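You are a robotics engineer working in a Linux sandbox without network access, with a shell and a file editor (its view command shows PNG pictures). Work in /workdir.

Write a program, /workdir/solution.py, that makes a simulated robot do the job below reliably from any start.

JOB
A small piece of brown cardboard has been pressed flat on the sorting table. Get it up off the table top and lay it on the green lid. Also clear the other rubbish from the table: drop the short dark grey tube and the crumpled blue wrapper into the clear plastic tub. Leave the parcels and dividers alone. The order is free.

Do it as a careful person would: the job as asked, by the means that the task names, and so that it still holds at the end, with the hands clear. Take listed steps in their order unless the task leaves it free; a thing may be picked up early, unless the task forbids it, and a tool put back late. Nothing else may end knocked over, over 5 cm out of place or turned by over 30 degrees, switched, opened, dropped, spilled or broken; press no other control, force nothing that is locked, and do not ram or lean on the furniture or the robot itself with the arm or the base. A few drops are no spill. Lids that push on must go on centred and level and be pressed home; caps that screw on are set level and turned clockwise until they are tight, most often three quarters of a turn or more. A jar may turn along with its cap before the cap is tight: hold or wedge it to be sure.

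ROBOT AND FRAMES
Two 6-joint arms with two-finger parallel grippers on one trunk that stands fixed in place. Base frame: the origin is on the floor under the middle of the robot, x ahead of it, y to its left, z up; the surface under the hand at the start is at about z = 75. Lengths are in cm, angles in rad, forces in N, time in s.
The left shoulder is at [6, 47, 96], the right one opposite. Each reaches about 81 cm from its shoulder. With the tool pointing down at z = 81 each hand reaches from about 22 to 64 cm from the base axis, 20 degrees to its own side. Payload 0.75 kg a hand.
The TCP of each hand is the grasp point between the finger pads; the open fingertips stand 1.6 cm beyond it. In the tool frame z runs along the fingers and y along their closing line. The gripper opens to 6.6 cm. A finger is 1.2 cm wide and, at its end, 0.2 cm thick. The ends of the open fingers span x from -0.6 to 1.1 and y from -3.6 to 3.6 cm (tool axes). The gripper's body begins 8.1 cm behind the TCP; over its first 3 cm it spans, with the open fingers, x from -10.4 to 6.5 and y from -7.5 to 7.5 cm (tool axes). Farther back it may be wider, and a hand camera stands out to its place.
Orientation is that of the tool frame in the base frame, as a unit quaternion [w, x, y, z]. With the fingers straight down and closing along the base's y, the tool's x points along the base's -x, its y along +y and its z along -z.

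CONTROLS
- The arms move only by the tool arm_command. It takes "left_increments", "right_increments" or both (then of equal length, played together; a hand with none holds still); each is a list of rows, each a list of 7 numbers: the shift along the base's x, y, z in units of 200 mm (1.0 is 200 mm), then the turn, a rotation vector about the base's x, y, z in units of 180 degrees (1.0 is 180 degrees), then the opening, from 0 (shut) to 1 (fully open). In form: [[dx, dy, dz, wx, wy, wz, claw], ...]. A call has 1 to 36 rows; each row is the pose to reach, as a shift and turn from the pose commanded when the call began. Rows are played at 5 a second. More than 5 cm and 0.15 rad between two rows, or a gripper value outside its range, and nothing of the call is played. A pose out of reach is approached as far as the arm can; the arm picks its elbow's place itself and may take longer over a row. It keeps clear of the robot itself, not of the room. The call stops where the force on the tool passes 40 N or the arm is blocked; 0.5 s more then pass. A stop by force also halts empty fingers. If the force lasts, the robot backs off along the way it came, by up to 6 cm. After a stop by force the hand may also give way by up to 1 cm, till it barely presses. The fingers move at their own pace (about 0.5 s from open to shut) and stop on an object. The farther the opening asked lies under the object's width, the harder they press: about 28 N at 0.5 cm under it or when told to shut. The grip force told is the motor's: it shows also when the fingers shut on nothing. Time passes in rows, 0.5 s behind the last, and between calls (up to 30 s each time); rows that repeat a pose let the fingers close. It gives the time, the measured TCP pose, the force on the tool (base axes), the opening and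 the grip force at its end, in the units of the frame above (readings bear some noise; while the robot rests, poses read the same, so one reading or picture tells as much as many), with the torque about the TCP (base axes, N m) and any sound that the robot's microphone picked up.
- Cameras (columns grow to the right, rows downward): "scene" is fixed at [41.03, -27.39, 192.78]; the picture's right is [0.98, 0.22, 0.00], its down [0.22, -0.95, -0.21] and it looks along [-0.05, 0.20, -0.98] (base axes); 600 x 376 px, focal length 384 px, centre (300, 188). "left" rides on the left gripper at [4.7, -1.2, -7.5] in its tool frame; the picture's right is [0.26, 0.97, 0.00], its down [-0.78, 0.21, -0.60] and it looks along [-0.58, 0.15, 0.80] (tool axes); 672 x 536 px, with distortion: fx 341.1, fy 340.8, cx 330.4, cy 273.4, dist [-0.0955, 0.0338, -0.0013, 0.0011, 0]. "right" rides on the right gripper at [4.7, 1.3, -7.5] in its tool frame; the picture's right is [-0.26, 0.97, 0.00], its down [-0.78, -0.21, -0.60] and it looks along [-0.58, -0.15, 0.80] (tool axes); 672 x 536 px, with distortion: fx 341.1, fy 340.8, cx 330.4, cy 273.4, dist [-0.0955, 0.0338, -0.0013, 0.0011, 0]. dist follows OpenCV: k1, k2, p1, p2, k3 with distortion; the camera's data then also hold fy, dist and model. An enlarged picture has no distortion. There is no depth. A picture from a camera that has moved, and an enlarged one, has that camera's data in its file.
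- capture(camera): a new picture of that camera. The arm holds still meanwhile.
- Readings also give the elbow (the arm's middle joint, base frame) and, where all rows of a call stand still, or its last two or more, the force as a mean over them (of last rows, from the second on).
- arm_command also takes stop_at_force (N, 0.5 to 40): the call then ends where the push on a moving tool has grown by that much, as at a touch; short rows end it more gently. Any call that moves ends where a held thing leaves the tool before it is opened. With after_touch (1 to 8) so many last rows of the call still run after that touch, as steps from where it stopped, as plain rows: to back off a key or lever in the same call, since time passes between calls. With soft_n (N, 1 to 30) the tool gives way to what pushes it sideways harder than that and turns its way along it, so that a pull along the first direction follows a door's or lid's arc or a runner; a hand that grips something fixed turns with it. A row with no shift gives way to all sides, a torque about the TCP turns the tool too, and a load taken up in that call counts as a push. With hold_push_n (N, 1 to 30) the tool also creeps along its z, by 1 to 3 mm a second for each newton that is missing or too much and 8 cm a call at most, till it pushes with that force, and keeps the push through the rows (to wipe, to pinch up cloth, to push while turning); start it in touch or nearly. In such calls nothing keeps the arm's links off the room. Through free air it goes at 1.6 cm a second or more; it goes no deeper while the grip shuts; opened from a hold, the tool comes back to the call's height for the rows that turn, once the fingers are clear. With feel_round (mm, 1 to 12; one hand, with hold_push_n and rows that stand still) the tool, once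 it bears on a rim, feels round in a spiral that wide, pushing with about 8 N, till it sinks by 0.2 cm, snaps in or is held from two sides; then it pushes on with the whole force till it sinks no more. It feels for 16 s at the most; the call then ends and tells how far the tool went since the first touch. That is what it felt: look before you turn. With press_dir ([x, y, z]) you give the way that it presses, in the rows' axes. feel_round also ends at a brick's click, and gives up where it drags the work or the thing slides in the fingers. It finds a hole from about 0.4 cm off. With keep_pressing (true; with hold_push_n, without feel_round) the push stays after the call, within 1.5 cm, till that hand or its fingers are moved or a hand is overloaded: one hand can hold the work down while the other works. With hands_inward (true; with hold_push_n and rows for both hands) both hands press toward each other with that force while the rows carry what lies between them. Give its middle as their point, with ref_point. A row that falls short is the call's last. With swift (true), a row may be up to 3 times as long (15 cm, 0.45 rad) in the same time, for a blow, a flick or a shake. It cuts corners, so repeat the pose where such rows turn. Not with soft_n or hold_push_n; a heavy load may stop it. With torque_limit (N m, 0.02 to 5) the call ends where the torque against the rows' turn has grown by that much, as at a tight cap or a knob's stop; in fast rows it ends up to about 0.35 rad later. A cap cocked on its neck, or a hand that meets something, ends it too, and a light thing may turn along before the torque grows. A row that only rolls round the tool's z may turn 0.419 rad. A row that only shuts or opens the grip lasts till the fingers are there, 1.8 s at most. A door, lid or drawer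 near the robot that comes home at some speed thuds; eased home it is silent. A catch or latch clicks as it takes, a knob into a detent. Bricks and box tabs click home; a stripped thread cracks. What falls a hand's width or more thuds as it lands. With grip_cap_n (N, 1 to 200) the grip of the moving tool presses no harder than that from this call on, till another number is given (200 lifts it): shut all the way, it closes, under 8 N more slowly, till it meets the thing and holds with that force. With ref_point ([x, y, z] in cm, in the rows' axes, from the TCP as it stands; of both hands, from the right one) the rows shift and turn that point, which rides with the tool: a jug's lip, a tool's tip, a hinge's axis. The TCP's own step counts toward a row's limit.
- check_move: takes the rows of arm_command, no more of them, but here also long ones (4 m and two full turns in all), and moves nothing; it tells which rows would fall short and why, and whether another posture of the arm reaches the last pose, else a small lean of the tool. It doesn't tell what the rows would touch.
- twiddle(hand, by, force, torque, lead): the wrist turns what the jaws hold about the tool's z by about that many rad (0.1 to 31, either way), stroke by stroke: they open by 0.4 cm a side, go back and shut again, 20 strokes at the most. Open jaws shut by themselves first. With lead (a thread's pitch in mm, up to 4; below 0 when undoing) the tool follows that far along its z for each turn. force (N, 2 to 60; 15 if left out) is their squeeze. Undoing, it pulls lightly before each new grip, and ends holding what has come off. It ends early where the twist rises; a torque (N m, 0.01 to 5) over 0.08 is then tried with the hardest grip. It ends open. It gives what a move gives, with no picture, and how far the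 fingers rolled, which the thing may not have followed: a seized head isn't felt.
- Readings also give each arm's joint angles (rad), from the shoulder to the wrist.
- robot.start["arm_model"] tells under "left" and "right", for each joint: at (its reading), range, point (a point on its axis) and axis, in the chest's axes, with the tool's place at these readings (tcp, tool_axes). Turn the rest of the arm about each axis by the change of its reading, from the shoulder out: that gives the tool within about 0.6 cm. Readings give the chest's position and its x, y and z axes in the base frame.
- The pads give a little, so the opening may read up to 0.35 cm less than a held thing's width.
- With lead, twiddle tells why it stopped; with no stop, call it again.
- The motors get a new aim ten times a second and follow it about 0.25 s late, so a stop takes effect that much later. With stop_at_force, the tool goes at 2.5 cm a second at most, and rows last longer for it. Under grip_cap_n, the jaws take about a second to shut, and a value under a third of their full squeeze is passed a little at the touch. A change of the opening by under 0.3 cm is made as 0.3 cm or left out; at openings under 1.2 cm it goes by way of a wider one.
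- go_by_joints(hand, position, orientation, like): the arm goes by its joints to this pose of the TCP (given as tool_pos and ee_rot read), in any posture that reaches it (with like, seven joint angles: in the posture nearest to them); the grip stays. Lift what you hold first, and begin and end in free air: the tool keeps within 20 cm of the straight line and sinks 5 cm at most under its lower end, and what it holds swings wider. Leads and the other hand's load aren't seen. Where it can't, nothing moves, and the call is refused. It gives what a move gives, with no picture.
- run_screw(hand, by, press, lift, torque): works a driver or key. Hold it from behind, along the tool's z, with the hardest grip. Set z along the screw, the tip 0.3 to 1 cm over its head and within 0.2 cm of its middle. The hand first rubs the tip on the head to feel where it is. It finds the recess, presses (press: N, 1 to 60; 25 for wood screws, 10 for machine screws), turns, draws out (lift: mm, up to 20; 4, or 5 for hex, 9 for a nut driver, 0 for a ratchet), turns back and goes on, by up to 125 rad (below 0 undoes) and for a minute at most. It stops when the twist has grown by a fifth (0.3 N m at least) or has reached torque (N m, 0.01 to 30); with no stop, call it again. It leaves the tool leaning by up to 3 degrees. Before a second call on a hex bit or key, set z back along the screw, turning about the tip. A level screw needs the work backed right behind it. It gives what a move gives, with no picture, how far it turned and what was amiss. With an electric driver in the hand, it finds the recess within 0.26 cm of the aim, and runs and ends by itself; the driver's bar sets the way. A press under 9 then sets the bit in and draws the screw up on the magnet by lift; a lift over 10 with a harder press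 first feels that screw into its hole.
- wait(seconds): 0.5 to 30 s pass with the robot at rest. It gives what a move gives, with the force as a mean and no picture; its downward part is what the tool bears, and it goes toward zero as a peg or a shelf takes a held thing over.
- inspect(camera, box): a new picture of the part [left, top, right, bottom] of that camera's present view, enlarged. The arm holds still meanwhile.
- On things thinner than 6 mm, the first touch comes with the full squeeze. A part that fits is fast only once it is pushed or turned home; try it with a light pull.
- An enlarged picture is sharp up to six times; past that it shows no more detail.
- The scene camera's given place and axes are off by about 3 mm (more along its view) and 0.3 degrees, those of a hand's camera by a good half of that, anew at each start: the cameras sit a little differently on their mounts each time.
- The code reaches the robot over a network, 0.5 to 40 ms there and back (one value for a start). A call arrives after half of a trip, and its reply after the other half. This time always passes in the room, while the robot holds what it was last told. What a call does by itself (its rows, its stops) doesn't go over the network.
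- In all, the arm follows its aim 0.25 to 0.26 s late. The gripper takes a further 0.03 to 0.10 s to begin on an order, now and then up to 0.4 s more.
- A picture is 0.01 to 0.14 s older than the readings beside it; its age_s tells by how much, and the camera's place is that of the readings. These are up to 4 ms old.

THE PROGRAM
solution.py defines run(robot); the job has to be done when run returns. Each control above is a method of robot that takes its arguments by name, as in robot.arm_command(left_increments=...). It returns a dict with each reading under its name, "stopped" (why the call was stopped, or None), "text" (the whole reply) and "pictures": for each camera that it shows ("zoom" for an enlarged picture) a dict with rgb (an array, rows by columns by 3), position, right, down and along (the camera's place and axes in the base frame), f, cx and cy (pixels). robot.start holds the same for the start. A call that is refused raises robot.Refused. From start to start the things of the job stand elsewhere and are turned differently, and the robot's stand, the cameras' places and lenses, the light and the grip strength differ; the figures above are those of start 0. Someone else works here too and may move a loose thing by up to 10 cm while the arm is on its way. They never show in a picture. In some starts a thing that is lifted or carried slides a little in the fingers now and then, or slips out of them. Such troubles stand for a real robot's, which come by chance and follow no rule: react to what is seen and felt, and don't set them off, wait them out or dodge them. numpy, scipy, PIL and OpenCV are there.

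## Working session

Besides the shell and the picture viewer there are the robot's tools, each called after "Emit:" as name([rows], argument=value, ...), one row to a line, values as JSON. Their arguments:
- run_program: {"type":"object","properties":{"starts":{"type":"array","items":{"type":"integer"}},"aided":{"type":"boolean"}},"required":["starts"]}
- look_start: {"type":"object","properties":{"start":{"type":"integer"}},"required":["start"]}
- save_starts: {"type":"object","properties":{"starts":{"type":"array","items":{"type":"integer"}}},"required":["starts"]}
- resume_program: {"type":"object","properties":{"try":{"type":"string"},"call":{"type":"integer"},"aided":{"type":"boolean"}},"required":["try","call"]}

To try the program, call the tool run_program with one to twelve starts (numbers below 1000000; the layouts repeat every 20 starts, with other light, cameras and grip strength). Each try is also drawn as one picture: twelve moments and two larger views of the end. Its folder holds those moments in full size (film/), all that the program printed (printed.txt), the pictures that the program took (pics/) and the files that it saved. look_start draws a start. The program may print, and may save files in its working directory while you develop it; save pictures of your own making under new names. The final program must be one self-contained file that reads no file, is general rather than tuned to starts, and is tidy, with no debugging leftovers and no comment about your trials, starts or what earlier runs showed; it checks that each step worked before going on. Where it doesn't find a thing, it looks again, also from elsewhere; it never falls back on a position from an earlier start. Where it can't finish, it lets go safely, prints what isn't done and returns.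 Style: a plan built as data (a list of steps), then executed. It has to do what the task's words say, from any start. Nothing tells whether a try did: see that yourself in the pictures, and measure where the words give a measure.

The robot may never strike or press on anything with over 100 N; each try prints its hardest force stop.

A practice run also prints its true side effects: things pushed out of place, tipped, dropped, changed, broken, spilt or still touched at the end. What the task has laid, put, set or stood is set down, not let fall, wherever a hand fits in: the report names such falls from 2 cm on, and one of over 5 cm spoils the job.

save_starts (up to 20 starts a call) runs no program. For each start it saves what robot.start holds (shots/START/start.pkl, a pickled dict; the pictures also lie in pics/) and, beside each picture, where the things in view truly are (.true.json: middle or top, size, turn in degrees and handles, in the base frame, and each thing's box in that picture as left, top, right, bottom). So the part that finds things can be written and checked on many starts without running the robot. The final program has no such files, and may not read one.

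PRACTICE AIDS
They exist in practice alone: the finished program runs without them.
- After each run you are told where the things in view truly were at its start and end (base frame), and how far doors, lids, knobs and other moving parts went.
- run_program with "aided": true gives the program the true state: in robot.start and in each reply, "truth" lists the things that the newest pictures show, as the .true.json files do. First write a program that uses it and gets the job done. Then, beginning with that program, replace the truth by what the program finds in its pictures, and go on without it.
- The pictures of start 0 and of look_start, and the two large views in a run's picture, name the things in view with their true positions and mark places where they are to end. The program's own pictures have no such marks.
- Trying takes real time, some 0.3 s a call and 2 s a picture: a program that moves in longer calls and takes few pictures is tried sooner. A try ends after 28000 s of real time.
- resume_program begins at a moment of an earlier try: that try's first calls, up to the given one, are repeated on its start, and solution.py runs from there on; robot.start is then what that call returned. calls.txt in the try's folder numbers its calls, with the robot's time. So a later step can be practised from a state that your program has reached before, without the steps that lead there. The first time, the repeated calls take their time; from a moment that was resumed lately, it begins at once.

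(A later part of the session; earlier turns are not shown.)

```bash
cd /workdir; cat > dev.py <<'E'
import pickle,json,numpy as np,cv2
from PIL import Image
def start(i): return pickle.load(open(f'/workdir/shots/{i}/start.pkl','rb'))
def truth(i):
    d={}
    for c in ['scene','left','right']:
        for t in json.load(open(f'/workdir/shots/{i}/pics/000_{c}.true.json'))['things']: d.setdefault(t['name'],t)
    return d
def project(p,P):
    P=np.asarray(P,float); d=P-np.asarray(p['position'])
    z=d@np.asarray(p['along']); x=d@np.asarray(p['right'])/z; y=d@np.asarray(p['down'])/z
    if p.get('dist') is not None:
        k1,k2,p1,p2,k3=p['dist']; r2=x*x+y*y; k=1+k1*r2+k2*r2**2+k3*r2**3
        x,y=x*k+2*p1*x*y+p2*(r2+2*x*x), y*k+p1*(r2+2*y*y)+2*p2*x*y
    u=p['f']*x+p['cx']; v=p.get('fy',p['f'])*y+p['cy']
    return np.stack([np.where(z>0,u,-1e4),np.where(z>0,v,-1e4)],-1)
def ortho(p,z=75,xr=(0,90),yr=(-70,60),s=4):
    xs=np.arange(xr[1],xr[0],-1/s); ys=np.arange(yr[1],yr[0],-1/s)
    X,Y=np.meshgrid(xs,ys,indexing='ij')
    uv=project(p,np.stack([X,Y,X*0+z],-1)).astype(np.float32)-0.5
    return cv2.remap(p['rgb'],uv[...,0],uv[...,1],cv2.INTER_LINEAR)
def mosaic(ims,n):
    h=max(i.shape[0] for i in ims); w=max(i.shape[1] for i in ims)
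    ims=[np.pad(i,((0,h-i.shape[0]),(0,w-i.shape[1]),(0,0))) for i in ims]
    while len(ims)%n: ims.append(ims[0]*0)
    return np.vstack([np.hstack(ims[r:r+n]) for r in range(0,len(ims),n)])
def save(im,name): Image.fromarray(im).save('/workdir/v/'+name+'.png')
def loadpic(path):
    p=json.load(open(path[:-4]+'.json')); p={k:(np.array(v) if isinstance(v,list) else v) for k,v in p.items()}
    p['rgb']=np.array(Image.open(path).convert('RGB')); return p
E
python3 -c "
from dev import *
ims=[]
for i in range(20):
    im=ortho(start(i)['pictures']['scene'],s=3).copy()
    im=(255*(im/255.)**0.7).astype(np.uint8)
    for x in (10,20,30): cv2.line(im,(0,(90-x)*3),(15,(90-x)*3),(255,0,0),1)
    cv2.putText(im,str(i),(5,20),0,0.7,(255,255,255),2)
    ims.append(im)
save(mosaic(ims,4),'ortho')
"
cat > solution.py <<'E'
def run(robot):
    r=robot.wait(seconds=0.5)
    print(r['text'])
    r=robot.inspect(camera='right',box=[270,70,380,170])
    print(r['text'], {k:v for k,v in r['pictures']['zoom'].items() if k!='rgb'}, r['pictures']['zoom']['rgb'].shape)
    r=robot.inspect(camera='scene',box=[230,190,330,253])
    print(r['text'], {k:v for k,v in r['pictures']['zoom'].items() if k!='rgb'}, r['pictures']['zoom']['rgb'].shape)
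    r=robot.arm_command(right_increments=[[0,0,-0.2*k,0,0,0,1] for k in range(1,5)])
    print(r['text'], r.keys(), r['pictures'].keys())
    r=robot.capture(camera='right')
    print(r['text'], r.keys(), r['pictures'].keys())
    r=robot.check_move(right_increments=[[0,0,0,0,-0.5,0,1]])
    print(r['text'], r.keys())
    print([a for a in dir(robot) if not a.startswith('_')])
E
```

```text
(no output)
```

View /workdir/v/ortho.png

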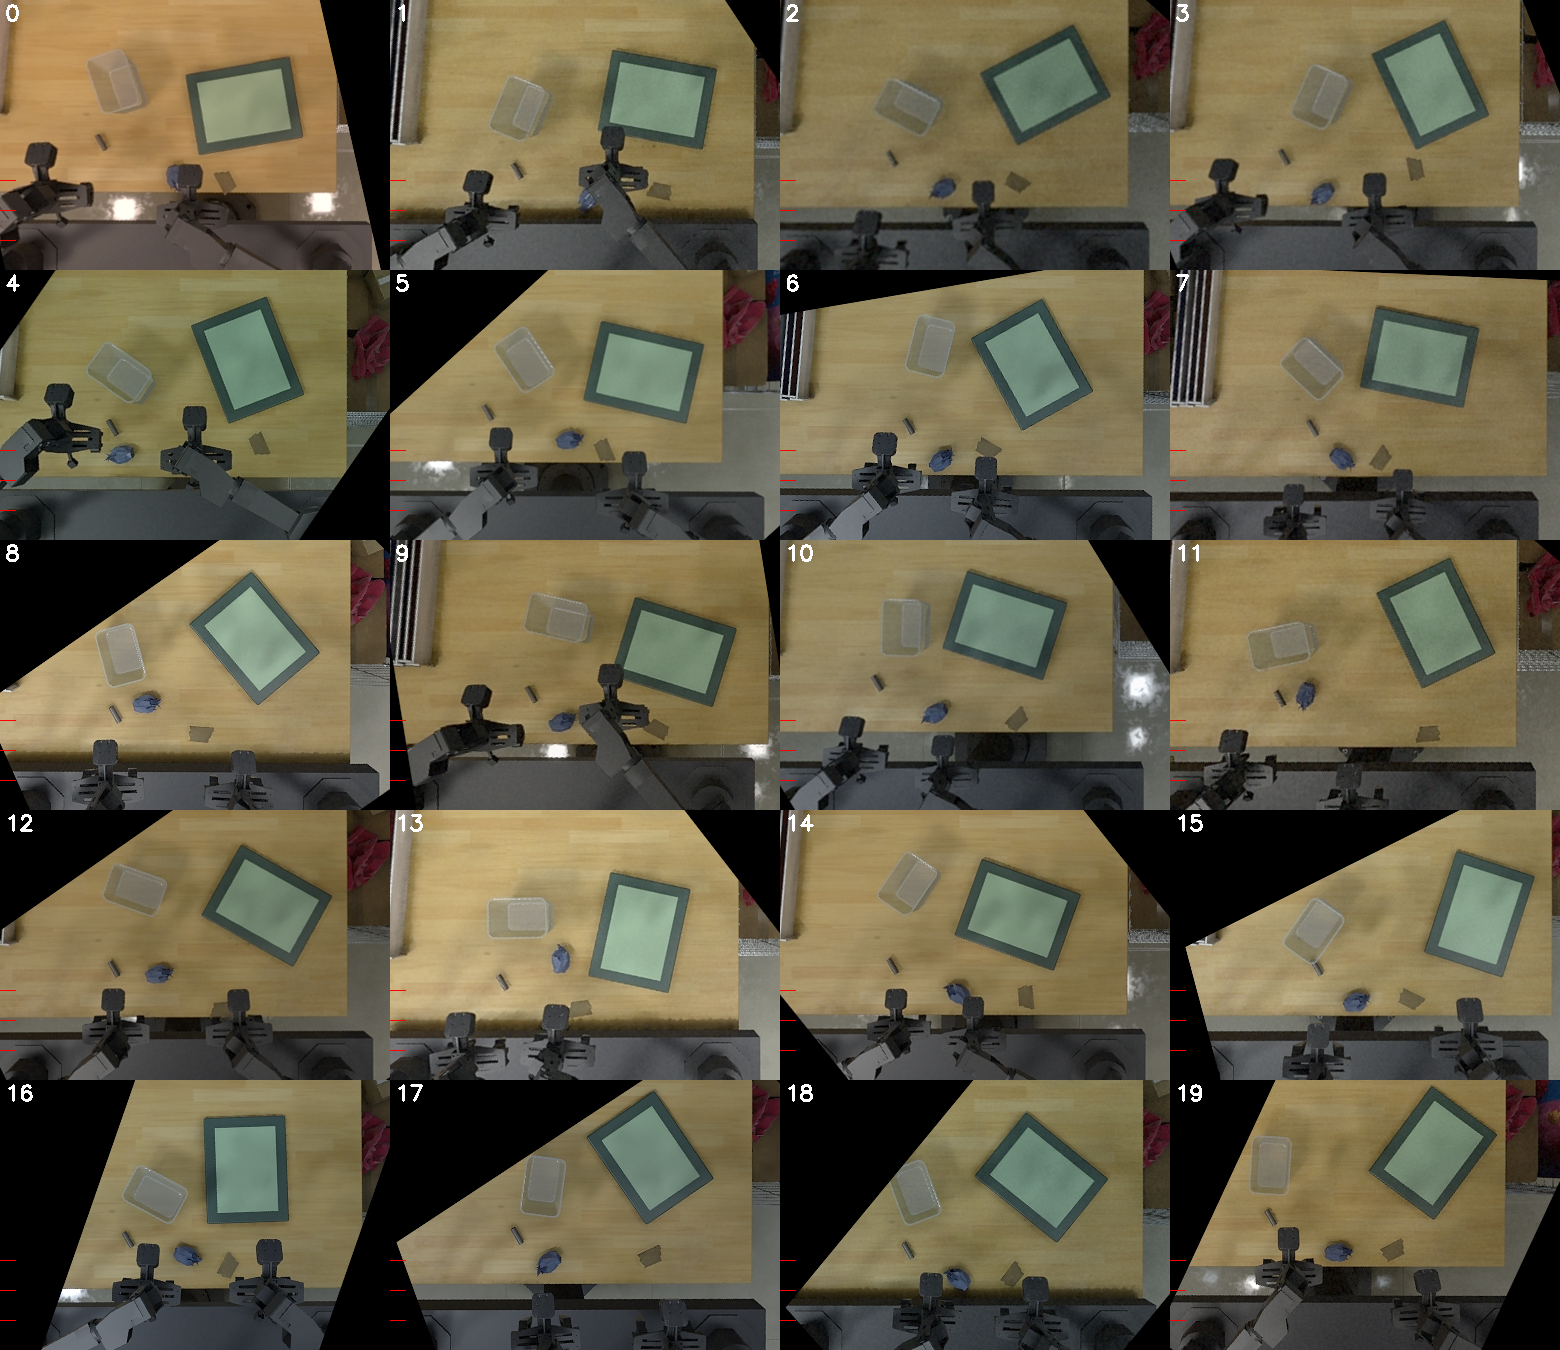

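Emit:
run_program(starts=[0], aided=true)

```text
start 0: the program ran to its end; ended at 3 s after 6 calls; force stops 0; side effects: none; picture: runs/002_start0/film.png
truly, at the start (base frame, cm): cardboard scrap middle [30.1, -14.2, 75.2], turned -157.0 degrees; storage bin lid middle [55.2, -20.3, 75.8], turned -170.0 degrees; spent roll core middle [43.0, 27.0, 75.8], turned -60.0 degrees; plastic tub middle [61.0, 18.4, 81.2], turned 109.0 degrees; crumpled wrapper middle [31.0, 2.1, 77.2], turned -169.0 degrees
truly, at the end (base frame, cm): cardboard scrap middle [30.1, -14.2, 75.2], turned -157.0 degrees; storage bin lid middle [55.2, -20.3, 75.8], turned -170.0 degrees; spent roll core middle [43.0, 27.0, 75.8], turned -60.0 degrees; plastic tub middle [61.0, 18.4, 81.2], turned 109.0 degrees; crumpled wrapper middle [31.0, 2.1, 77.2], turned -169.0 degrees
0.0, 1.829, 0.876]
left_elbow: [12.89, 38.69, 124.59]
right_tool_pos: [26.45, -11.82, 108.33]
right_ee_rot: [-0.002, -0.001, 1.0, -0.004]
right_contact_force: [2.3, 4.7, 4.9]
right_mean force: [2.23, 4.16, 3.45]
right_torque: [-0.3, 0.24, 0.0]
right_grip_width: 6.6
right_grasp_force: 0.0
right_joint angles: [1.044, 0.176, 0.0, 1.267, 0.0, 1.709, 1.042]
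right_elbow: [11.62, -37.4, 124.52]
chest position: [0.01, 0.01, 95.99]
chest axes: [[1.0, 0.0, 0.0], [0.0, 1.0, 0.0], [0.0, 0.0, 1.0]]
5.07 times; it has an f, cx and cy of its own {'position': array([ 21.86, -10.49, 115.94]), 'right': array([ 0.2549,  0.9669, -0.0107]), 'down': array([ 0.7782, -0.1986,  0.5958]), 'along': array([ 0.574 , -0.1602, -0.8031]), 'f': 1730.9, 'cx': 365.3, 'cy': 1066.6, 'age_s': 0.023} (538, 672, 3)
5.97 times; it has an f, cx and cy of its own {'position': array([ 41.03, -27.39, 192.78]), 'right': array([0.9752, 0.2211, 0.    ]), 'down': array([ 0.2162, -0.9536, -0.2094]), 'along': array([-0.0463,  0.2042, -0.9778]), 'f': 2291.4, 'cx': 419.4, 'cy': -11.9, 'age_s': 0.077} (376, 600, 3)
clock: 2.5
left_tool_pos: [31.37, 16.52, 111.97]
left_ee_rot: [-0.004, 0.0, 1.0, 0.004]
left_contact_force: [1.0, -1.1, 0.9]
left_torque: [0.05, -0.01, 0.01]
left_grip_width: 6.6
left_grasp_force: 0.0
left_joint angles: [0.876, 0.164, 0.0, 1.159, 0.0, 1.829, 0.876]
left_elbow: [12.89, 38.69, 124.59]
right_tool_pos: [26.18, -11.96, 93.19]
right_ee_rot: [0.002, -0.002, 1.0, 0.003]
right_contact_force: [0.8, 3.3, 6.2]
right_torque: [-0.23, 0.16, 0.0]
right_grip_width: 6.6
right_grasp_force: 0.1
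right_joint angles: [1.049, 0.22, 0.0, 1.721, 0.0, 1.196, 1.045]
right_elbow: [12.19, -36.3, 124.0]
right joints allow a turn about the tool's z of: [1.92, -4.014]
chest position: [0.01, 0.01, 95.99]
chest axes: [[1.0, 0.0, 0.0], [0.0, 1.0, 0.0], [0.0, 0.0, 1.0]] dict_keys(['stopped', 'text', 'clock', 'left_tool_pos', 'left_ee_rot', 'left_contact_force', 'left_torque', 'left_grip_width', 'left_grasp_force', 'left_joint angles', 'left_elbow', 'right_tool_pos', 'right_ee_rot', 'right_contact_force', 'right_torque', 'right_grip_width', 'right_grasp_force', 'right_joint angles', 'right_elbow', "right joints allow a turn about the tool's z of", 'chest position', 'chest axes', 'truth', 'pictures']) dict_keys([])
taken dict_keys(['stopped', 'text', 'taken', 'truth', 'pictures']) dict_keys(['right'])
every row is in reach dict_keys(['stopped', 'text', 'every row is in reach', 'truth', 'pictures'])
['Refused', 'start']
```

View /workdir/runs/002_start0/film.png

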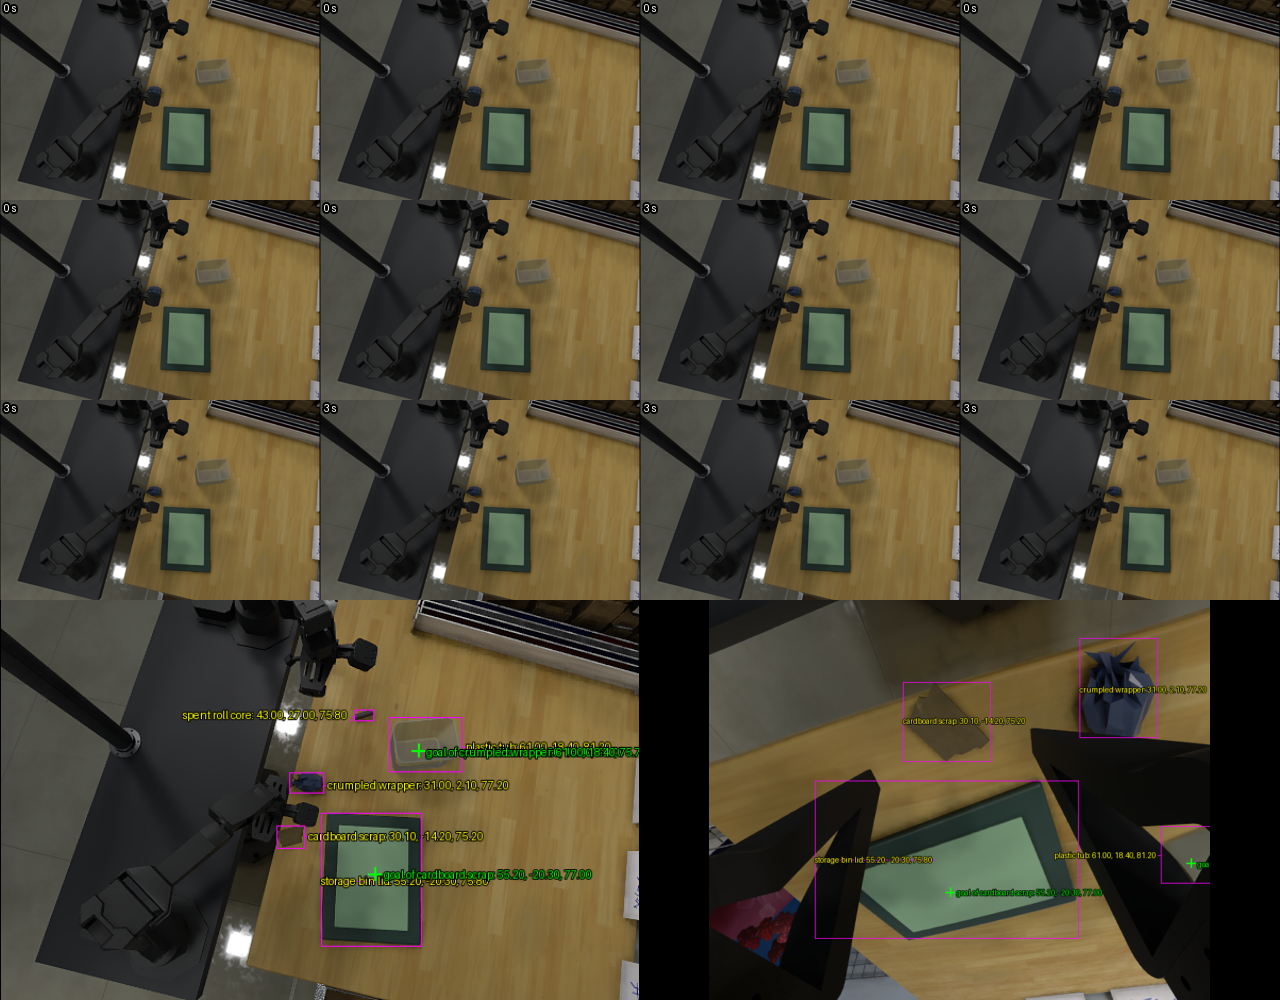

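```bash
cd /workdir; ls -R runs | head -60; cat runs/002_start0/calls.txt; python3 -c "
from dev import *
import glob
save(mosaic([np.array(Image.open(f).convert('RGB')) for f in sorted(glob.glob('runs/002_start0/pics/*.png'))[-3:]],3),'a')"
```

```text
runs:
002_start0

runs/002_start0:
calls.txt
film
film.png
pics
printed.txt
solution.py

runs/002_start0/film:
00_0s.png
01_0s.png
02_0s.png
03_0s.png
04_0s.png
05_0s.png
06_3s.png
07_3s.png
08_3s.png
09_3s.png
10_3s.png
11_3s.png

runs/002_start0/pics:
000_left.json
000_left.png
000_right.json
000_right.png
000_scene.json
000_scene.png
002_zoom.json
002_zoom.png
003_zoom.json
003_zoom.png
005_right.json
005_right.png
1 1.1 s wait
2 1.1 s inspect
3 1.1 s inspect
4 2.5 s arm_command
5 2.5 s capture
6 2.5 s check_move
```

View /workdir/v/a.png

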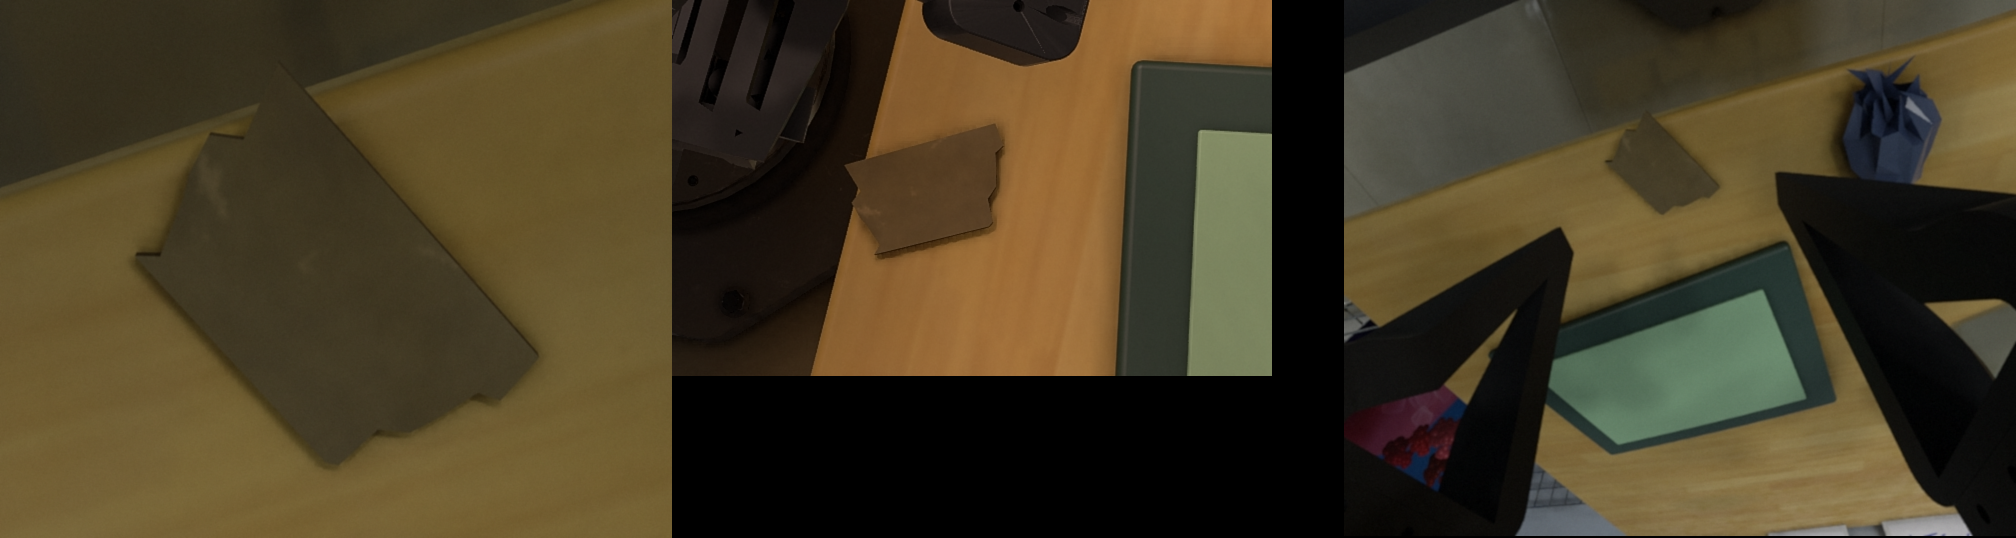

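```bash
cd /workdir; python3 -c "
from dev import *
ims=[]
for i in [0,1,2,3]:
    s=start(i)
    for c in ['scene','right','left']:
        im=ortho(s['pictures'][c],s=4,xr=(10,90),yr=(-60,60)).copy()
        im=(255*(im/255.)**0.7).astype(np.uint8)
        for t in truth(i).values():
            cv2.drawMarker(im,(int((60-t['centre'][1])*4),int((90-t['centre'][0])*4)),(255,0,0),0,8)
        ims.append(im)
save(mosaic(ims,3),'a')
ims=[]
for z in (70,75,80,85):
    a=np.array([ortho(start(i)['pictures']['scene'],z=z,s=6,xr=(-25,30),yr=(-75,0)) for i in range(20)]).astype(float)
    w=(a.sum(-1,keepdims=True)>0)
    m=a.sum(0)/np.maximum(w.sum(0),1)
    ims.append((255*(m/255)**0.6).astype(np.uint8))
p=loadpic('runs/002_start0/pics/003_zoom.png')
im=ortho(p,z=75.4,s=30,xr=(24.6,35.6),yr=(-19.7,-8.7)).copy(); cv2.drawMarker(im,(165,165),(255,0,0),0,8)
ims.append(im)
save(mosaic(ims,3),'b')
"
```

```text
(no output)
```

View /workdir/v/a.png

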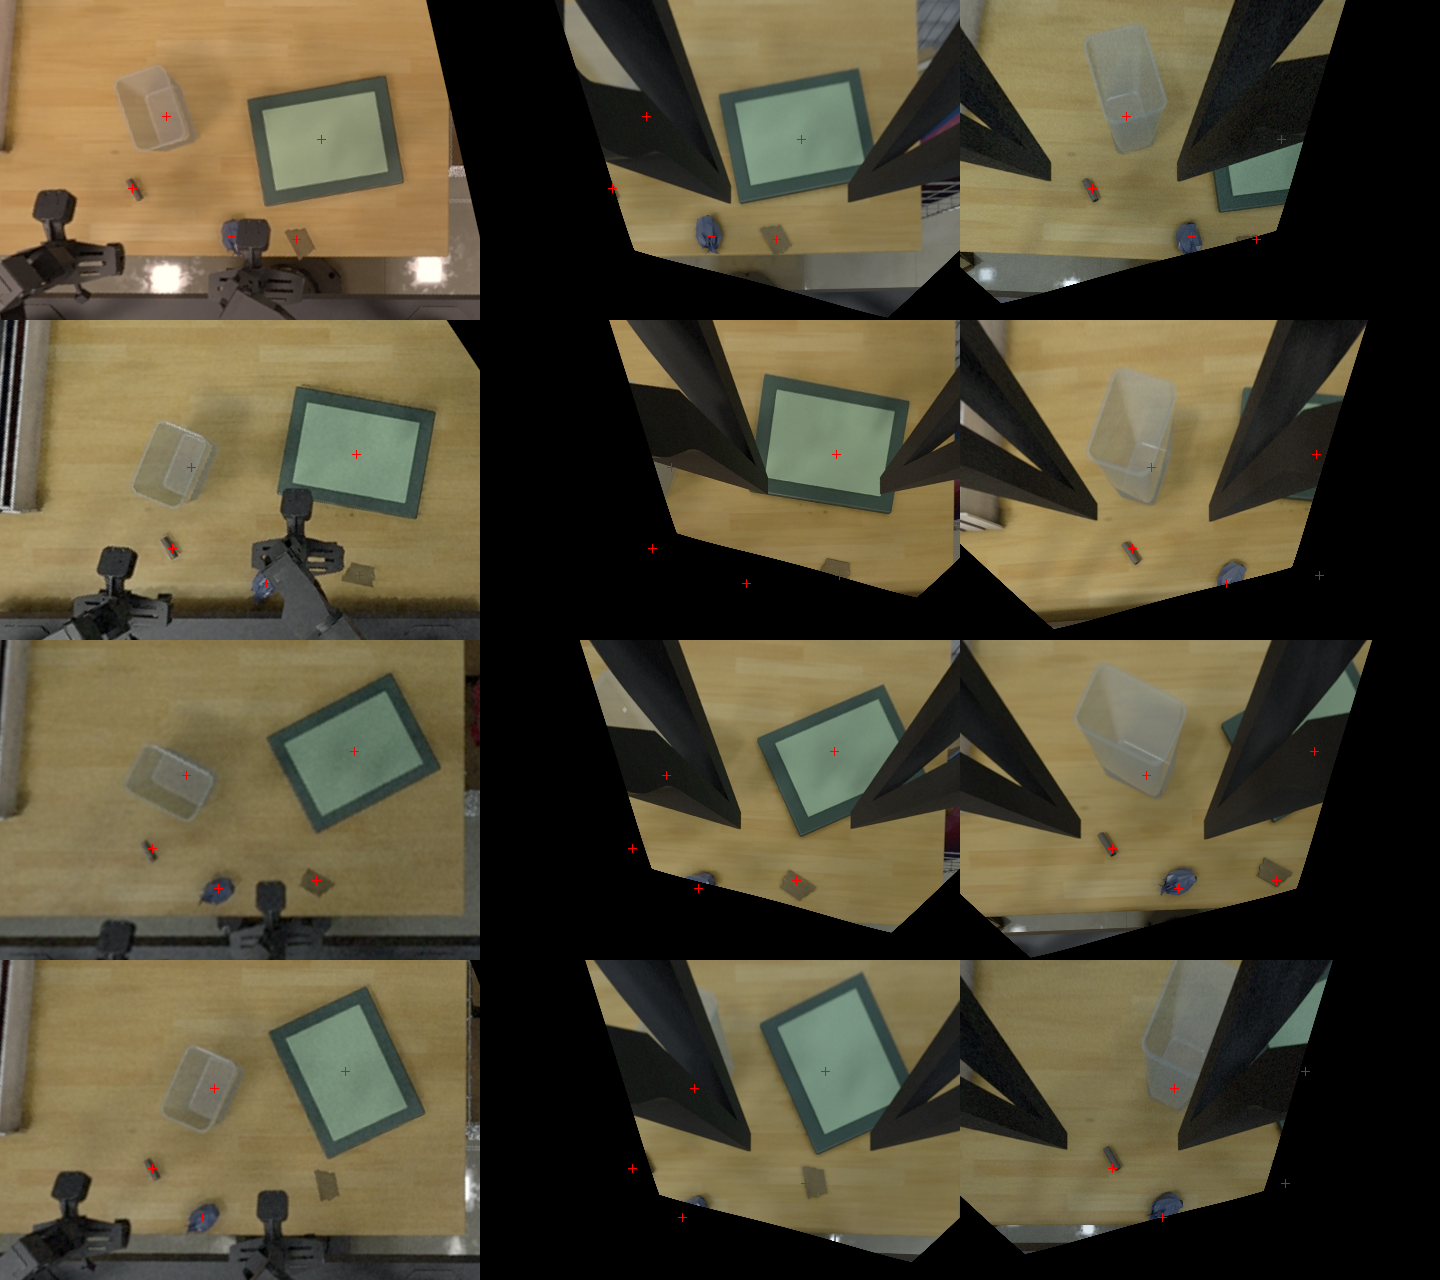

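View /workdir/v/b.png

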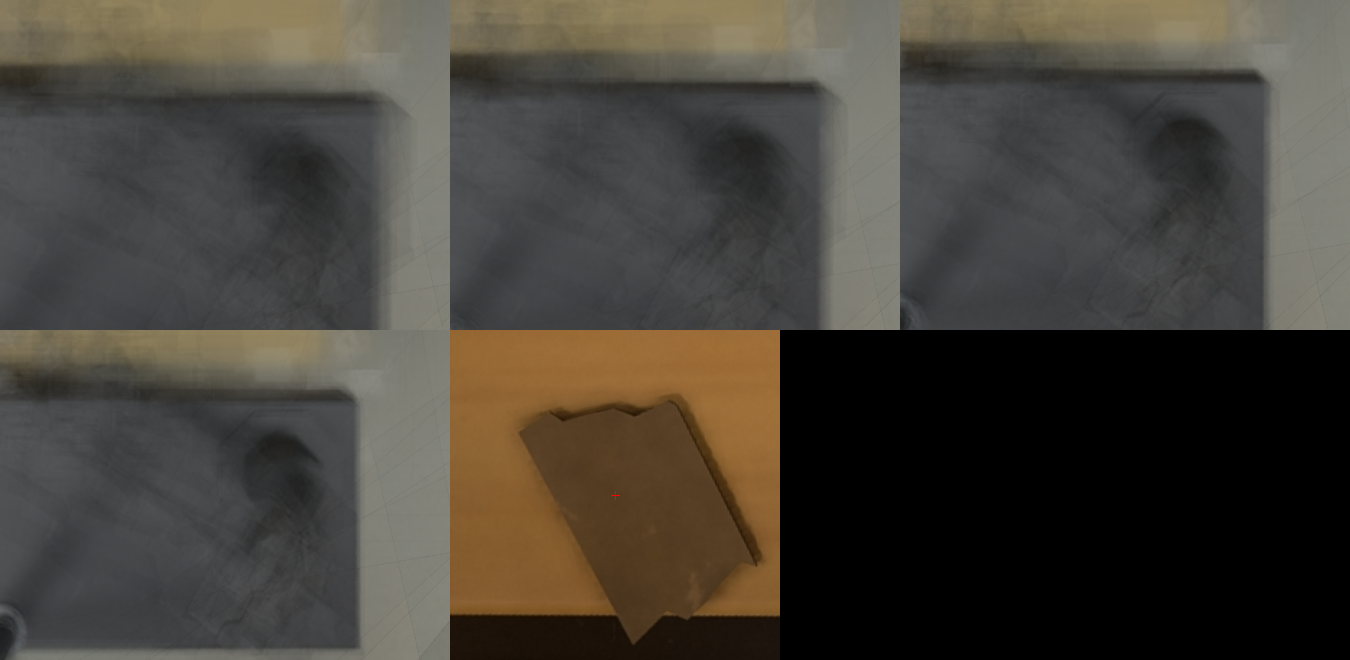

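```bash
cd /workdir; cat > exp_head.py <<'E'
import numpy as np, pickle
from scipy.spatial.transform import Rotation as Rot
np.set_printoptions(precision=2,suppress=True,linewidth=200)
def mat(q): return Rot.from_quat([q[1],q[2],q[3],q[0]]).as_matrix()
DOWN=np.diag([-1.,1,-1])
def rz(d): return Rot.from_euler('z',d,degrees=True).as_matrix()
def ry(d): return Rot.from_euler('y',d,degrees=True).as_matrix()
def rx(d): return Rot.from_euler('x',d,degrees=True).as_matrix()
def project(p,P):
    P=np.asarray(P,float); d=P-np.asarray(p['position'])
    z=d@np.asarray(p['along']); x=d@np.asarray(p['right'])/z; y=d@np.asarray(p['down'])/z
    return np.stack([p['f']*x+p['cx'],p['f']*y+p['cy']],-1)
class B:
    def __init__(s,robot):
        s.robot=robot; s.r=robot.start; s.claw={'left':1,'right':1}; s.log=[]
        s.scene=robot.start['pictures'].get('scene') or robot.capture(camera='scene')['pictures']['scene']
    def pos(s,h): return np.array(s.r[h+'_tool_pos'])
    def rot(s,h): return mat(s.r[h+'_ee_rot'])
    def rel(s,h,d,w=(0,0,0),claw=None,step=3.,hold=0,**kw):
        d=np.array(d,float); w=np.array(w,float)
        if claw is not None: s.claw[h]=claw
        n=max(1,int(np.ceil(max(np.linalg.norm(d)/step,np.linalg.norm(w)/0.12))))
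        n=min(n,36-hold)
        rows=[[*(d*min(k,n)/n/20),*(w*min(k,n)/n/np.pi),s.claw[h]] for k in range(1,n+1+hold)]
        s.r=s.robot.arm_command(**{h+'_increments':[[float(x) for x in r] for r in rows]},**kw)
        return s.r
    def go(s,h,p,R,**kw):
        return s.rel(h,np.array(p)-s.pos(h),Rot.from_matrix(R@s.rot(h).T).as_rotvec(),**kw)
    def show(s,h,tag='',R=DOWN):
        print(tag,s.pos(h),np.degrees(Rot.from_matrix(s.rot(h)@R.T).as_rotvec()),'F',s.r[h+'_contact_force'],'T',s.r[h+'_torque'],'g',s.r[h+'_grip_width'],s.r[h+'_grasp_force'],s.r['stopped'] or '')
    def zoom(s,P,k=3,tag=''):
        u,v=project(s.scene,P); w,h=300/k,188/k
        u=np.clip(u,w,600-w); v=np.clip(v,h,376-h)
        r=s.robot.inspect(camera='scene',box=[int(u-w),int(v-h),int(u+w),int(v+h)])
        s.keep(r,'zoom',tag); return r
    def cap(s,c,tag=''):
        r=s.robot.capture(camera=c); s.keep(r,c,tag); return r
    def keep(s,r,c,tag):
        s.log.append(dict(cam=c,tag=tag,pic=r['pictures'][c],truth=r.get('truth'),read={k:v for k,v in s.r.items() if k not in('pictures','truth')}))
    def dump(s): pickle.dump(s.log,open('log.pkl','wb'))
def things(r):
    t=r['truth']
    if isinstance(t,dict): t=t['things']
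    return {x['name']:x for x in t}
E
cat exp_head.py - > solution.py <<'E'
def run(robot):
    b=B(robot); h='right'
    print(str(robot.start['truth'])[:300])
    b.go('left',[30,45,105],DOWN)
    R=ry(-90)@DOWN
    b.go(h,[55,-27,115],R); b.go(h,[55,-27,115],R); b.show(h,'hor',R)
    b.zoom([44,-27,115],2,'hor')
    R=rx(90)@R
    b.go(h,[55,-27,115],R); b.go(h,[55,-27,115],R); b.show(h,'hor2',R)
    b.zoom([44,-27,115],2,'hor2')
    b.go(h,[35,-15,100],DOWN); b.show(h)
    b.go(h,[35,-12,84],DOWN); b.show(h)
    b.go(h,[35,-12,84],DOWN); b.show(h)
    b.go(h,[35,-12,84],DOWN); b.show(h)
    for ax in range(3):
        for sg in (1,-1):
            for k in range(7):
                d=np.zeros(3); d[ax]=0.2*sg
                b.rel(h,d); b.show(h,f'{ax} {sg}')
    for ax in range(2):
        for sg in (1,-1):
            for k in range(5):
                d=np.zeros(3); d[ax]=np.radians(1)*sg
                b.rel(h,[0,0,0],d); b.show(h,f'r{ax} {sg}')
    b.zoom([18,-55,84],5,'corner')
    b.dump()
E
```

```text
(no output)
```

Emit:
run_program(starts=[0], aided=true)

```text
start 0: the program ran to its end; ended at 62 s after 74 calls; force stops 0; side effects: none; picture: runs/003_start0/film.png
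truly, at the start (base frame, cm): cardboard scrap middle [30.1, -14.2, 75.2], turned -157.0 degrees; storage bin lid middle [55.2, -20.3, 75.8], turned -170.0 degrees; spent roll core middle [43.0, 27.0, 75.8], turned -60.0 degrees; plastic tub middle [61.0, 18.4, 81.2], turned 109.0 degrees; crumpled wrapper middle [31.0, 2.1, 77.2], turned -169.0 degrees
truly, at the end (base frame, cm): cardboard scrap middle [30.1, -14.2, 75.2], turned -157.0 degrees; storage bin lid middle [55.2, -20.3, 75.8], turned -170.0 degrees; spent roll core middle [43.0, 27.0, 75.8], turned -60.0 degrees; plastic tub middle [61.0, 18.4, 81.2], turned 109.0 degrees; crumpled wrapper middle [31.0, 2.1, 77.2], turned -169.0 degrees
.15 -0.23] F [5.9, 7.6, -2.6] T [-0.27, 0.27, -0.04] g 6.6 0.1 
2 -1 [ 34.62 -12.05  83.32] [-1.26  1.03 -0.23] F [5.9, 6.3, -1.1] T [-0.33, 0.28, -0.01] g 6.6 0.1 
2 -1 [ 34.66 -12.    83.29] [-1.03  0.92 -0.23] F [3.8, 4.8, -0.9] T [-0.29, 0.32, -0.06] g 6.6 0.0 
2 -1 [ 34.77 -11.88  83.3 ] [-0.69  0.57 -0.23] F [6.3, 9.5, 0.2] T [-0.28, 0.29, -0.07] g 6.6 0.0 
2 -1 [ 34.8  -11.84  83.29] [-0.46  0.46 -0.23] F [6.8, 9.1, 1.4] T [-0.31, 0.28, -0.03] g 6.6 0.1 
r0 1 [ 34.82 -11.77  83.2 ] [ 0.    0.57 -0.11] F [7.7, 9.9, 0.4] T [-0.34, 0.18, 0.04] g 6.6 0.1 
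r0 1 [ 34.73 -11.94  82.71] [ 0.57  0.8  -0.11] F [9.8, 13.5, -2.6] T [-0.37, 0.18, 0.04] g 6.6 0.1 
r0 1 [ 34.66 -12.07  82.38] [1.26 1.03 0.  ] F [12.4, 14.6, -4.8] T [-0.33, 0.2, 0.02] g 6.6 0.1 
r0 1 [ 34.64 -12.01  82.29] [2.18 1.26 0.11] F [12.3, 16.7, -4.9] T [-0.37, 0.2, 0.02] g 6.6 0.1 
r0 1 [ 34.6  -12.05  82.28] [3.21 1.03 0.11] F [12.2, 15.8, -4.6] T [-0.38, 0.2, 0.04] g 6.6 0.1 
r0 -1 [ 34.45 -12.23  82.29] [2.75 1.49 0.11] F [-4.3, -3.8, -6.9] T [0.35, -0.24, -0.07] g 6.6 0.0 
r0 -1 [ 34.56 -12.3   82.49] [1.95 1.15 0.11] F [-4.5, -7.1, -5.3] T [0.36, -0.25, -0.06] g 6.6 0.1 
r0 -1 [ 34.74 -12.29  82.87] [1.26 0.92 0.  ] F [-7.6, -10.1, -3.0] T [0.35, -0.15, -0.05] g 6.6 0.1 
r0 -1 [ 34.75 -12.2   83.12] [ 0.46  0.46 -0.11] F [-8.7, -11.8, -3.2] T [0.36, -0.19, -0.07] g 6.6 0.0 
r0 -1 [ 34.66 -12.22  83.3 ] [-0.23  0.34 -0.11] F [-9.6, -12.6, -0.6] T [0.35, -0.19, -0.04] g 6.6 0.2 
r1 1 [ 34.72 -12.    83.66] [-0.46  0.8   0.  ] F [-12.6, -13.7, -0.8] T [0.27, -0.34, 0.03] g 6.6 0.1 
r1 1 [ 34.72 -11.96  83.62] [-0.34  1.95  0.  ] F [-12.0, -14.0, 0.9] T [0.27, -0.37, 0.0] g 6.6 0.1 
r1 1 [ 34.76 -11.96  83.68] [-0.57  2.86  0.  ] F [-12.0, -13.9, 0.1] T [0.21, -0.32, -0.01] g 6.6 0.0 
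r1 1 [ 34.69 -12.02  83.63] [-0.34  4.01  0.  ] F [-12.4, -14.5, 1.0] T [0.24, -0.35, 0.0] g 6.6 0.1 
r1 1 [ 34.69 -11.99  83.68] [-0.23  5.04  0.11] F [-12.3, -13.2, 1.0] T [0.21, -0.35, -0.01] g 6.6 0.0 
r1 -1 [ 34.81 -12.02  83.67] [-0.46  4.47  0.  ] F [-3.3, -4.4, 3.3] T [-0.21, 0.33, 0.02] g 6.6 0.1 
r1 -1 [ 34.94 -11.84  83.46] [-0.34  3.32  0.  ] F [7.5, 7.3, 1.7] T [-0.23, 0.31, -0.03] g 6.6 0.0 
r1 -1 [ 34.98 -11.89  83.25] [-0.46  2.64  0.  ] F [8.2, 8.8, 1.7] T [-0.25, 0.35, -0.02] g 6.6 0.0 
r1 -1 [ 34.81 -11.91  82.91] [-0.8   1.95 -0.11] F [8.8, 11.4, 0.0] T [-0.24, 0.31, -0.04] g 6.6 0.0 
r1 -1 [ 34.72 -12.04  82.51] [-1.03  1.15 -0.11] F [12.3, 13.1, -3.3] T [-0.23, 0.27, -0.03] g 6.6 0.0
```

```bash
cd /workdir; head -50 runs/003_start0/printed.txt | cut -c1-100; python3 -c "
from dev import *
L=pickle.load(open('runs/003_start0/log.pkl','rb'))
ims=[]
for l in L[:2]:
    p=np.array(l['read']['right_tool_pos'])
    im=ortho(l['pic'],z=p[2],s=20,xr=(p[0]-26,p[0]+4),yr=(p[1]-16,p[1]+16)).copy()
    im=(255*(im/255.)**0.6).astype(np.uint8)
    for a in range(0,32,2):
        for b in range(0,30,2): cv2.circle(im,(a*20,b*20),1,(0,255,255),-1)
    cv2.drawMarker(im,(320,80),(255,0,0),0,8); ims.append(im)
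ims.append((255*(L[2]['pic']['rgb']/255.)**0.6).astype(np.uint8))
save(mosaic(ims,3),'a')
"
```

```text
[{'name': 'cardboard scrap', 'centre': [30.1, -14.2, 75.2], 'size': [8.0, 5.6, 0.4], 'yaw': -157.0, 
hor [ 55.04 -27.04 115.18] [-0.49 -0.16  0.32] F [3.5, 0.6, 7.4] T [-0.04, 0.17, 0.4] g 6.6 0.1 
hor2 [ 55.03 -27.21 114.32] [-35.63   2.1   -0.47] F [-10.6, -6.8, -4.9] T [-0.17, -0.25, -0.28] g 6
 [ 35.03 -15.13 100.43] [ 0.34 -0.46 -0.92] F [-12.3, -13.1, -7.6] T [0.17, -0.28, -0.02] g 6.6 0.1 
 [ 35.06 -11.99  84.66] [ 0.46 -0.11  0.34] F [3.8, 2.8, 5.8] T [-0.3, 0.25, 0.0] g 6.6 0.2 
 [ 34.94 -12.06  83.84] [-0.23  0.46 -0.11] F [-1.5, -3.6, 4.5] T [-0.19, 0.19, 0.05] g 6.6 0.1 
 [ 34.94 -11.94  83.82] [-0.11  0.23 -0.23] F [1.6, 2.3, 4.7] T [-0.27, 0.32, -0.03] g 6.6 0.2 
0 1 [ 34.94 -11.95  83.77] [-0.11  0.23 -0.23] F [-9.8, -11.3, 2.5] T [0.09, 0.07, -0.06] g 6.6 0.1 
0 1 [ 35.01 -12.    83.71] [-0.11  0.23 -0.23] F [-8.3, -10.1, 2.1] T [0.02, 0.11, -0.05] g 6.6 0.0 
0 1 [ 35.25 -12.02  83.68] [-0.11  0.23 -0.23] F [-12.6, -15.0, 0.8] T [0.36, -0.23, -0.09] g 6.6 0.
0 1 [ 35.38 -11.96  83.59] [-0.11  0.23 -0.23] F [-12.3, -13.7, 0.3] T [0.35, -0.17, -0.08] g 6.6 0.
0 1 [ 35.61 -11.92  83.67] [-0.11  0.23 -0.23] F [-13.4, -13.4, 0.7] T [0.34, -0.2, -0.02] g 6.6 0.0
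0 1 [ 35.8  -11.85  83.66] [-0.11  0.23 -0.23] F [-12.8, -13.5, 0.5] T [0.4, -0.23, -0.06] g 6.6 0.0
0 1 [ 35.98 -11.91  83.64] [-0.11  0.23 -0.34] F [-12.3, -13.7, 1.0] T [0.35, -0.21, -0.06] g 6.6 0.
0 -1 [ 36.03 -11.88  83.67] [-0.11  0.23 -0.23] F [-3.7, -4.7, 3.2] T [0.01, 0.13, -0.09] g 6.6 0.1 
0 -1 [ 35.93 -11.78  83.65] [-0.11  0.23 -0.23] F [5.6, 6.5, 3.7] T [-0.27, 0.34, 0.0] g 6.6 0.1 
0 -1 [ 35.71 -11.83  83.46] [-0.34  0.34 -0.23] F [7.0, 6.7, 2.8] T [-0.28, 0.32, -0.01] g 6.6 0.0 
0 -1 [ 35.45 -11.92  83.24] [-0.46  0.46 -0.23] F [8.5, 8.0, 1.9] T [-0.26, 0.29, 0.02] g 6.6 0.1 
0 -1 [ 35.26 -11.94  83.1 ] [-0.57  0.57 -0.23] F [9.0, 9.0, 0.7] T [-0.28, 0.3, -0.01] g 6.6 0.1 
0 -1 [ 34.97 -12.02  82.91] [-0.92  0.8  -0.23] F [9.4, 11.5, -0.8] T [-0.25, 0.32, -0.02] g 6.6 0.0
0 -1 [ 34.82 -11.98  82.84] [-0.92  0.8  -0.23] F [9.6, 11.4, -0.5] T [-0.25, 0.32, 0.0] g 6.6 0.0 
1 1 [ 34.65 -11.88  82.83] [-0.92  0.8  -0.23] F [4.2, 3.9, -1.5] T [-0.14, 0.19, 0.0] g 6.6 0.2 
1 1 [ 34.63 -11.86  82.84] [-0.92  0.8  -0.23] F [-4.7, -6.9, -3.2] T [0.3, -0.19, 0.0] g 6.6 0.2 
1 1 [ 34.58 -11.66  82.94] [-0.8   0.8  -0.23] F [-7.2, -9.6, -3.3] T [0.32, -0.17, -0.03] g 6.6 0.0
1 1 [ 34.66 -11.48  83.09] [-0.57  0.57 -0.23] F [-8.8, -11.8, -1.7] T [0.37, -0.18, 0.01] g 6.6 0.1
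1 1 [ 34.7  -11.13  83.38] [-0.34  0.46 -0.23] F [-10.2, -13.2, -0.4] T [0.34, -0.2, 0.0] g 6.6 0.1 
1 1 [ 34.7  -10.97  83.52] [-0.34  0.34 -0.23] F [-10.6, -13.8, 0.7] T [0.35, -0.2, 0.0] g 6.6 0.1 
1 1 [ 34.74 -10.72  83.57] [-0.23  0.23 -0.23] F [-11.3, -15.7, -0.6] T [0.33, -0.22, -0.01] g 6.6 0
1 -1 [ 34.74 -10.71  83.57] [-0.23  0.23 -0.23] F [-3.2, -4.7, 1.5] T [0.14, -0.06, -0.02] g 6.6 0.1
1 -1 [ 34.79 -10.75  83.56] [-0.23  0.23 -0.23] F [2.2, 2.9, 1.8] T [-0.11, 0.18, -0.05] g 6.6 0.1 
1 -1 [ 34.76 -10.8   83.53] [-0.23  0.34 -0.23] F [5.0, 8.4, 2.7] T [-0.26, 0.26, -0.05] g 6.6 0.2 
1 -1 [ 34.7  -11.13  83.27] [-0.46  0.46 -0.34] F [7.2, 9.1, 2.5] T [-0.28, 0.3, -0.07] g 6.6 0.0 
1 -1 [ 34.74 -11.33  83.12] [-0.69  0.57 -0.23] F [7.5, 10.0, 1.6] T [-0.26, 0.27, -0.09] g 6.6 0.1 
1 -1 [ 34.69 -11.63  82.88] [-0.92  0.8  -0.23] F [9.2, 12.2, -0.1] T [-0.26, 0.29, -0.06] g 6.6 0.1
1 -1 [ 34.67 -11.84  82.69] [-1.15  0.92 -0.23] F [9.7, 12.5, -1.6] T [-0.28, 0.25, -0.08] g 6.6 0.0
2 1 [ 34.67 -11.88  82.67] [-1.03  0.92 -0.23] F [4.9, 7.7, -5.7] T [0.25, -0.16, -0.05] g 6.6 0.1 
2 1 [ 34.66 -11.91  82.66] [-1.15  0.92 -0.23] F [11.5, 13.9, -5.2] T [0.24, -0.14, -0.09] g 6.6 0.0
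2 1 [ 34.62 -12.02  82.71] [-1.26  1.15 -0.23] F [5.4, 9.2, -7.1] T [0.36, -0.24, -0.07] g 6.6 0.0 
2 1 [ 34.53 -12.1   82.76] [-1.49  1.26 -0.23] F [5.1, 8.2, -8.3] T [0.34, -0.21, -0.05] g 6.6 0.1 
2 1 [ 34.52 -12.15  83.03] [-1.49  1.26 -0.23] F [5.7, 7.7, -7.1] T [0.37, -0.24, -0.06] g 6.6 0.0 
2 1 [ 34.5  -12.19  83.13] [-1.6   1.37 -0.23] F [2.9, 4.3, -8.5] T [0.37, -0.25, -0.05] g 6.6 0.0 
2 1 [ 34.45 -12.25  83.23] [-1.83  1.49 -0.23] F [0.5, 1.5, -9.4] T [0.38, -0.24, -0.02] g 6.6 0.0 
2 -1 [ 34.46 -12.23  83.26] [-1.72  1.37 -0.23] F [0.2, -0.5, -7.3] T [0.1, -0.03, -0.03] g 6.6 0.1 
2 -1 [ 34.5  -12.19  83.29] [-1.72  1.37 -0.23] F [4.1, 4.4, -5.1] T [-0.3, 0.28, -0.06] g 6.6 0.0 
2 -1 [ 34.54 -12.12  83.3 ] [-1.37  1.15 -0.23] F [5.9, 7.6, -2.6] T [-0.27, 0.27, -0.04] g 6.6 0.1 
2 -1 [ 34.62 -12.05  83.32] [-1.26  1.03 -0.23] F [5.9, 6.3, -1.1] T [-0.33, 0.28, -0.01] g 6.6 0.1 
2 -1 [ 34.66 -12.    83.29] [-1.03  0.92 -0.23] F [3.8, 4.8, -0.9] T [-0.29, 0.32, -0.06] g 6.6 0.0 
2 -1 [ 34.77 -11.88  83.3 ] [-0.69  0.57 -0.23] F [6.3, 9.5, 0.2] T [-0.28, 0.29, -0.07] g 6.6 0.0 
2 -1 [ 34.8  -11.84  83.29] [-0.46  0.46 -0.23] F [6.8, 9.1, 1.4] T [-0.31, 0.28, -0.03] g 6.6 0.1 
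r0 1 [ 34.82 -11.77  83.2 ] [ 0.    0.57 -0.11] F [7.7, 9.9, 0.4] T [-0.34, 0.18, 0.04] g 6.6 0.1 
```

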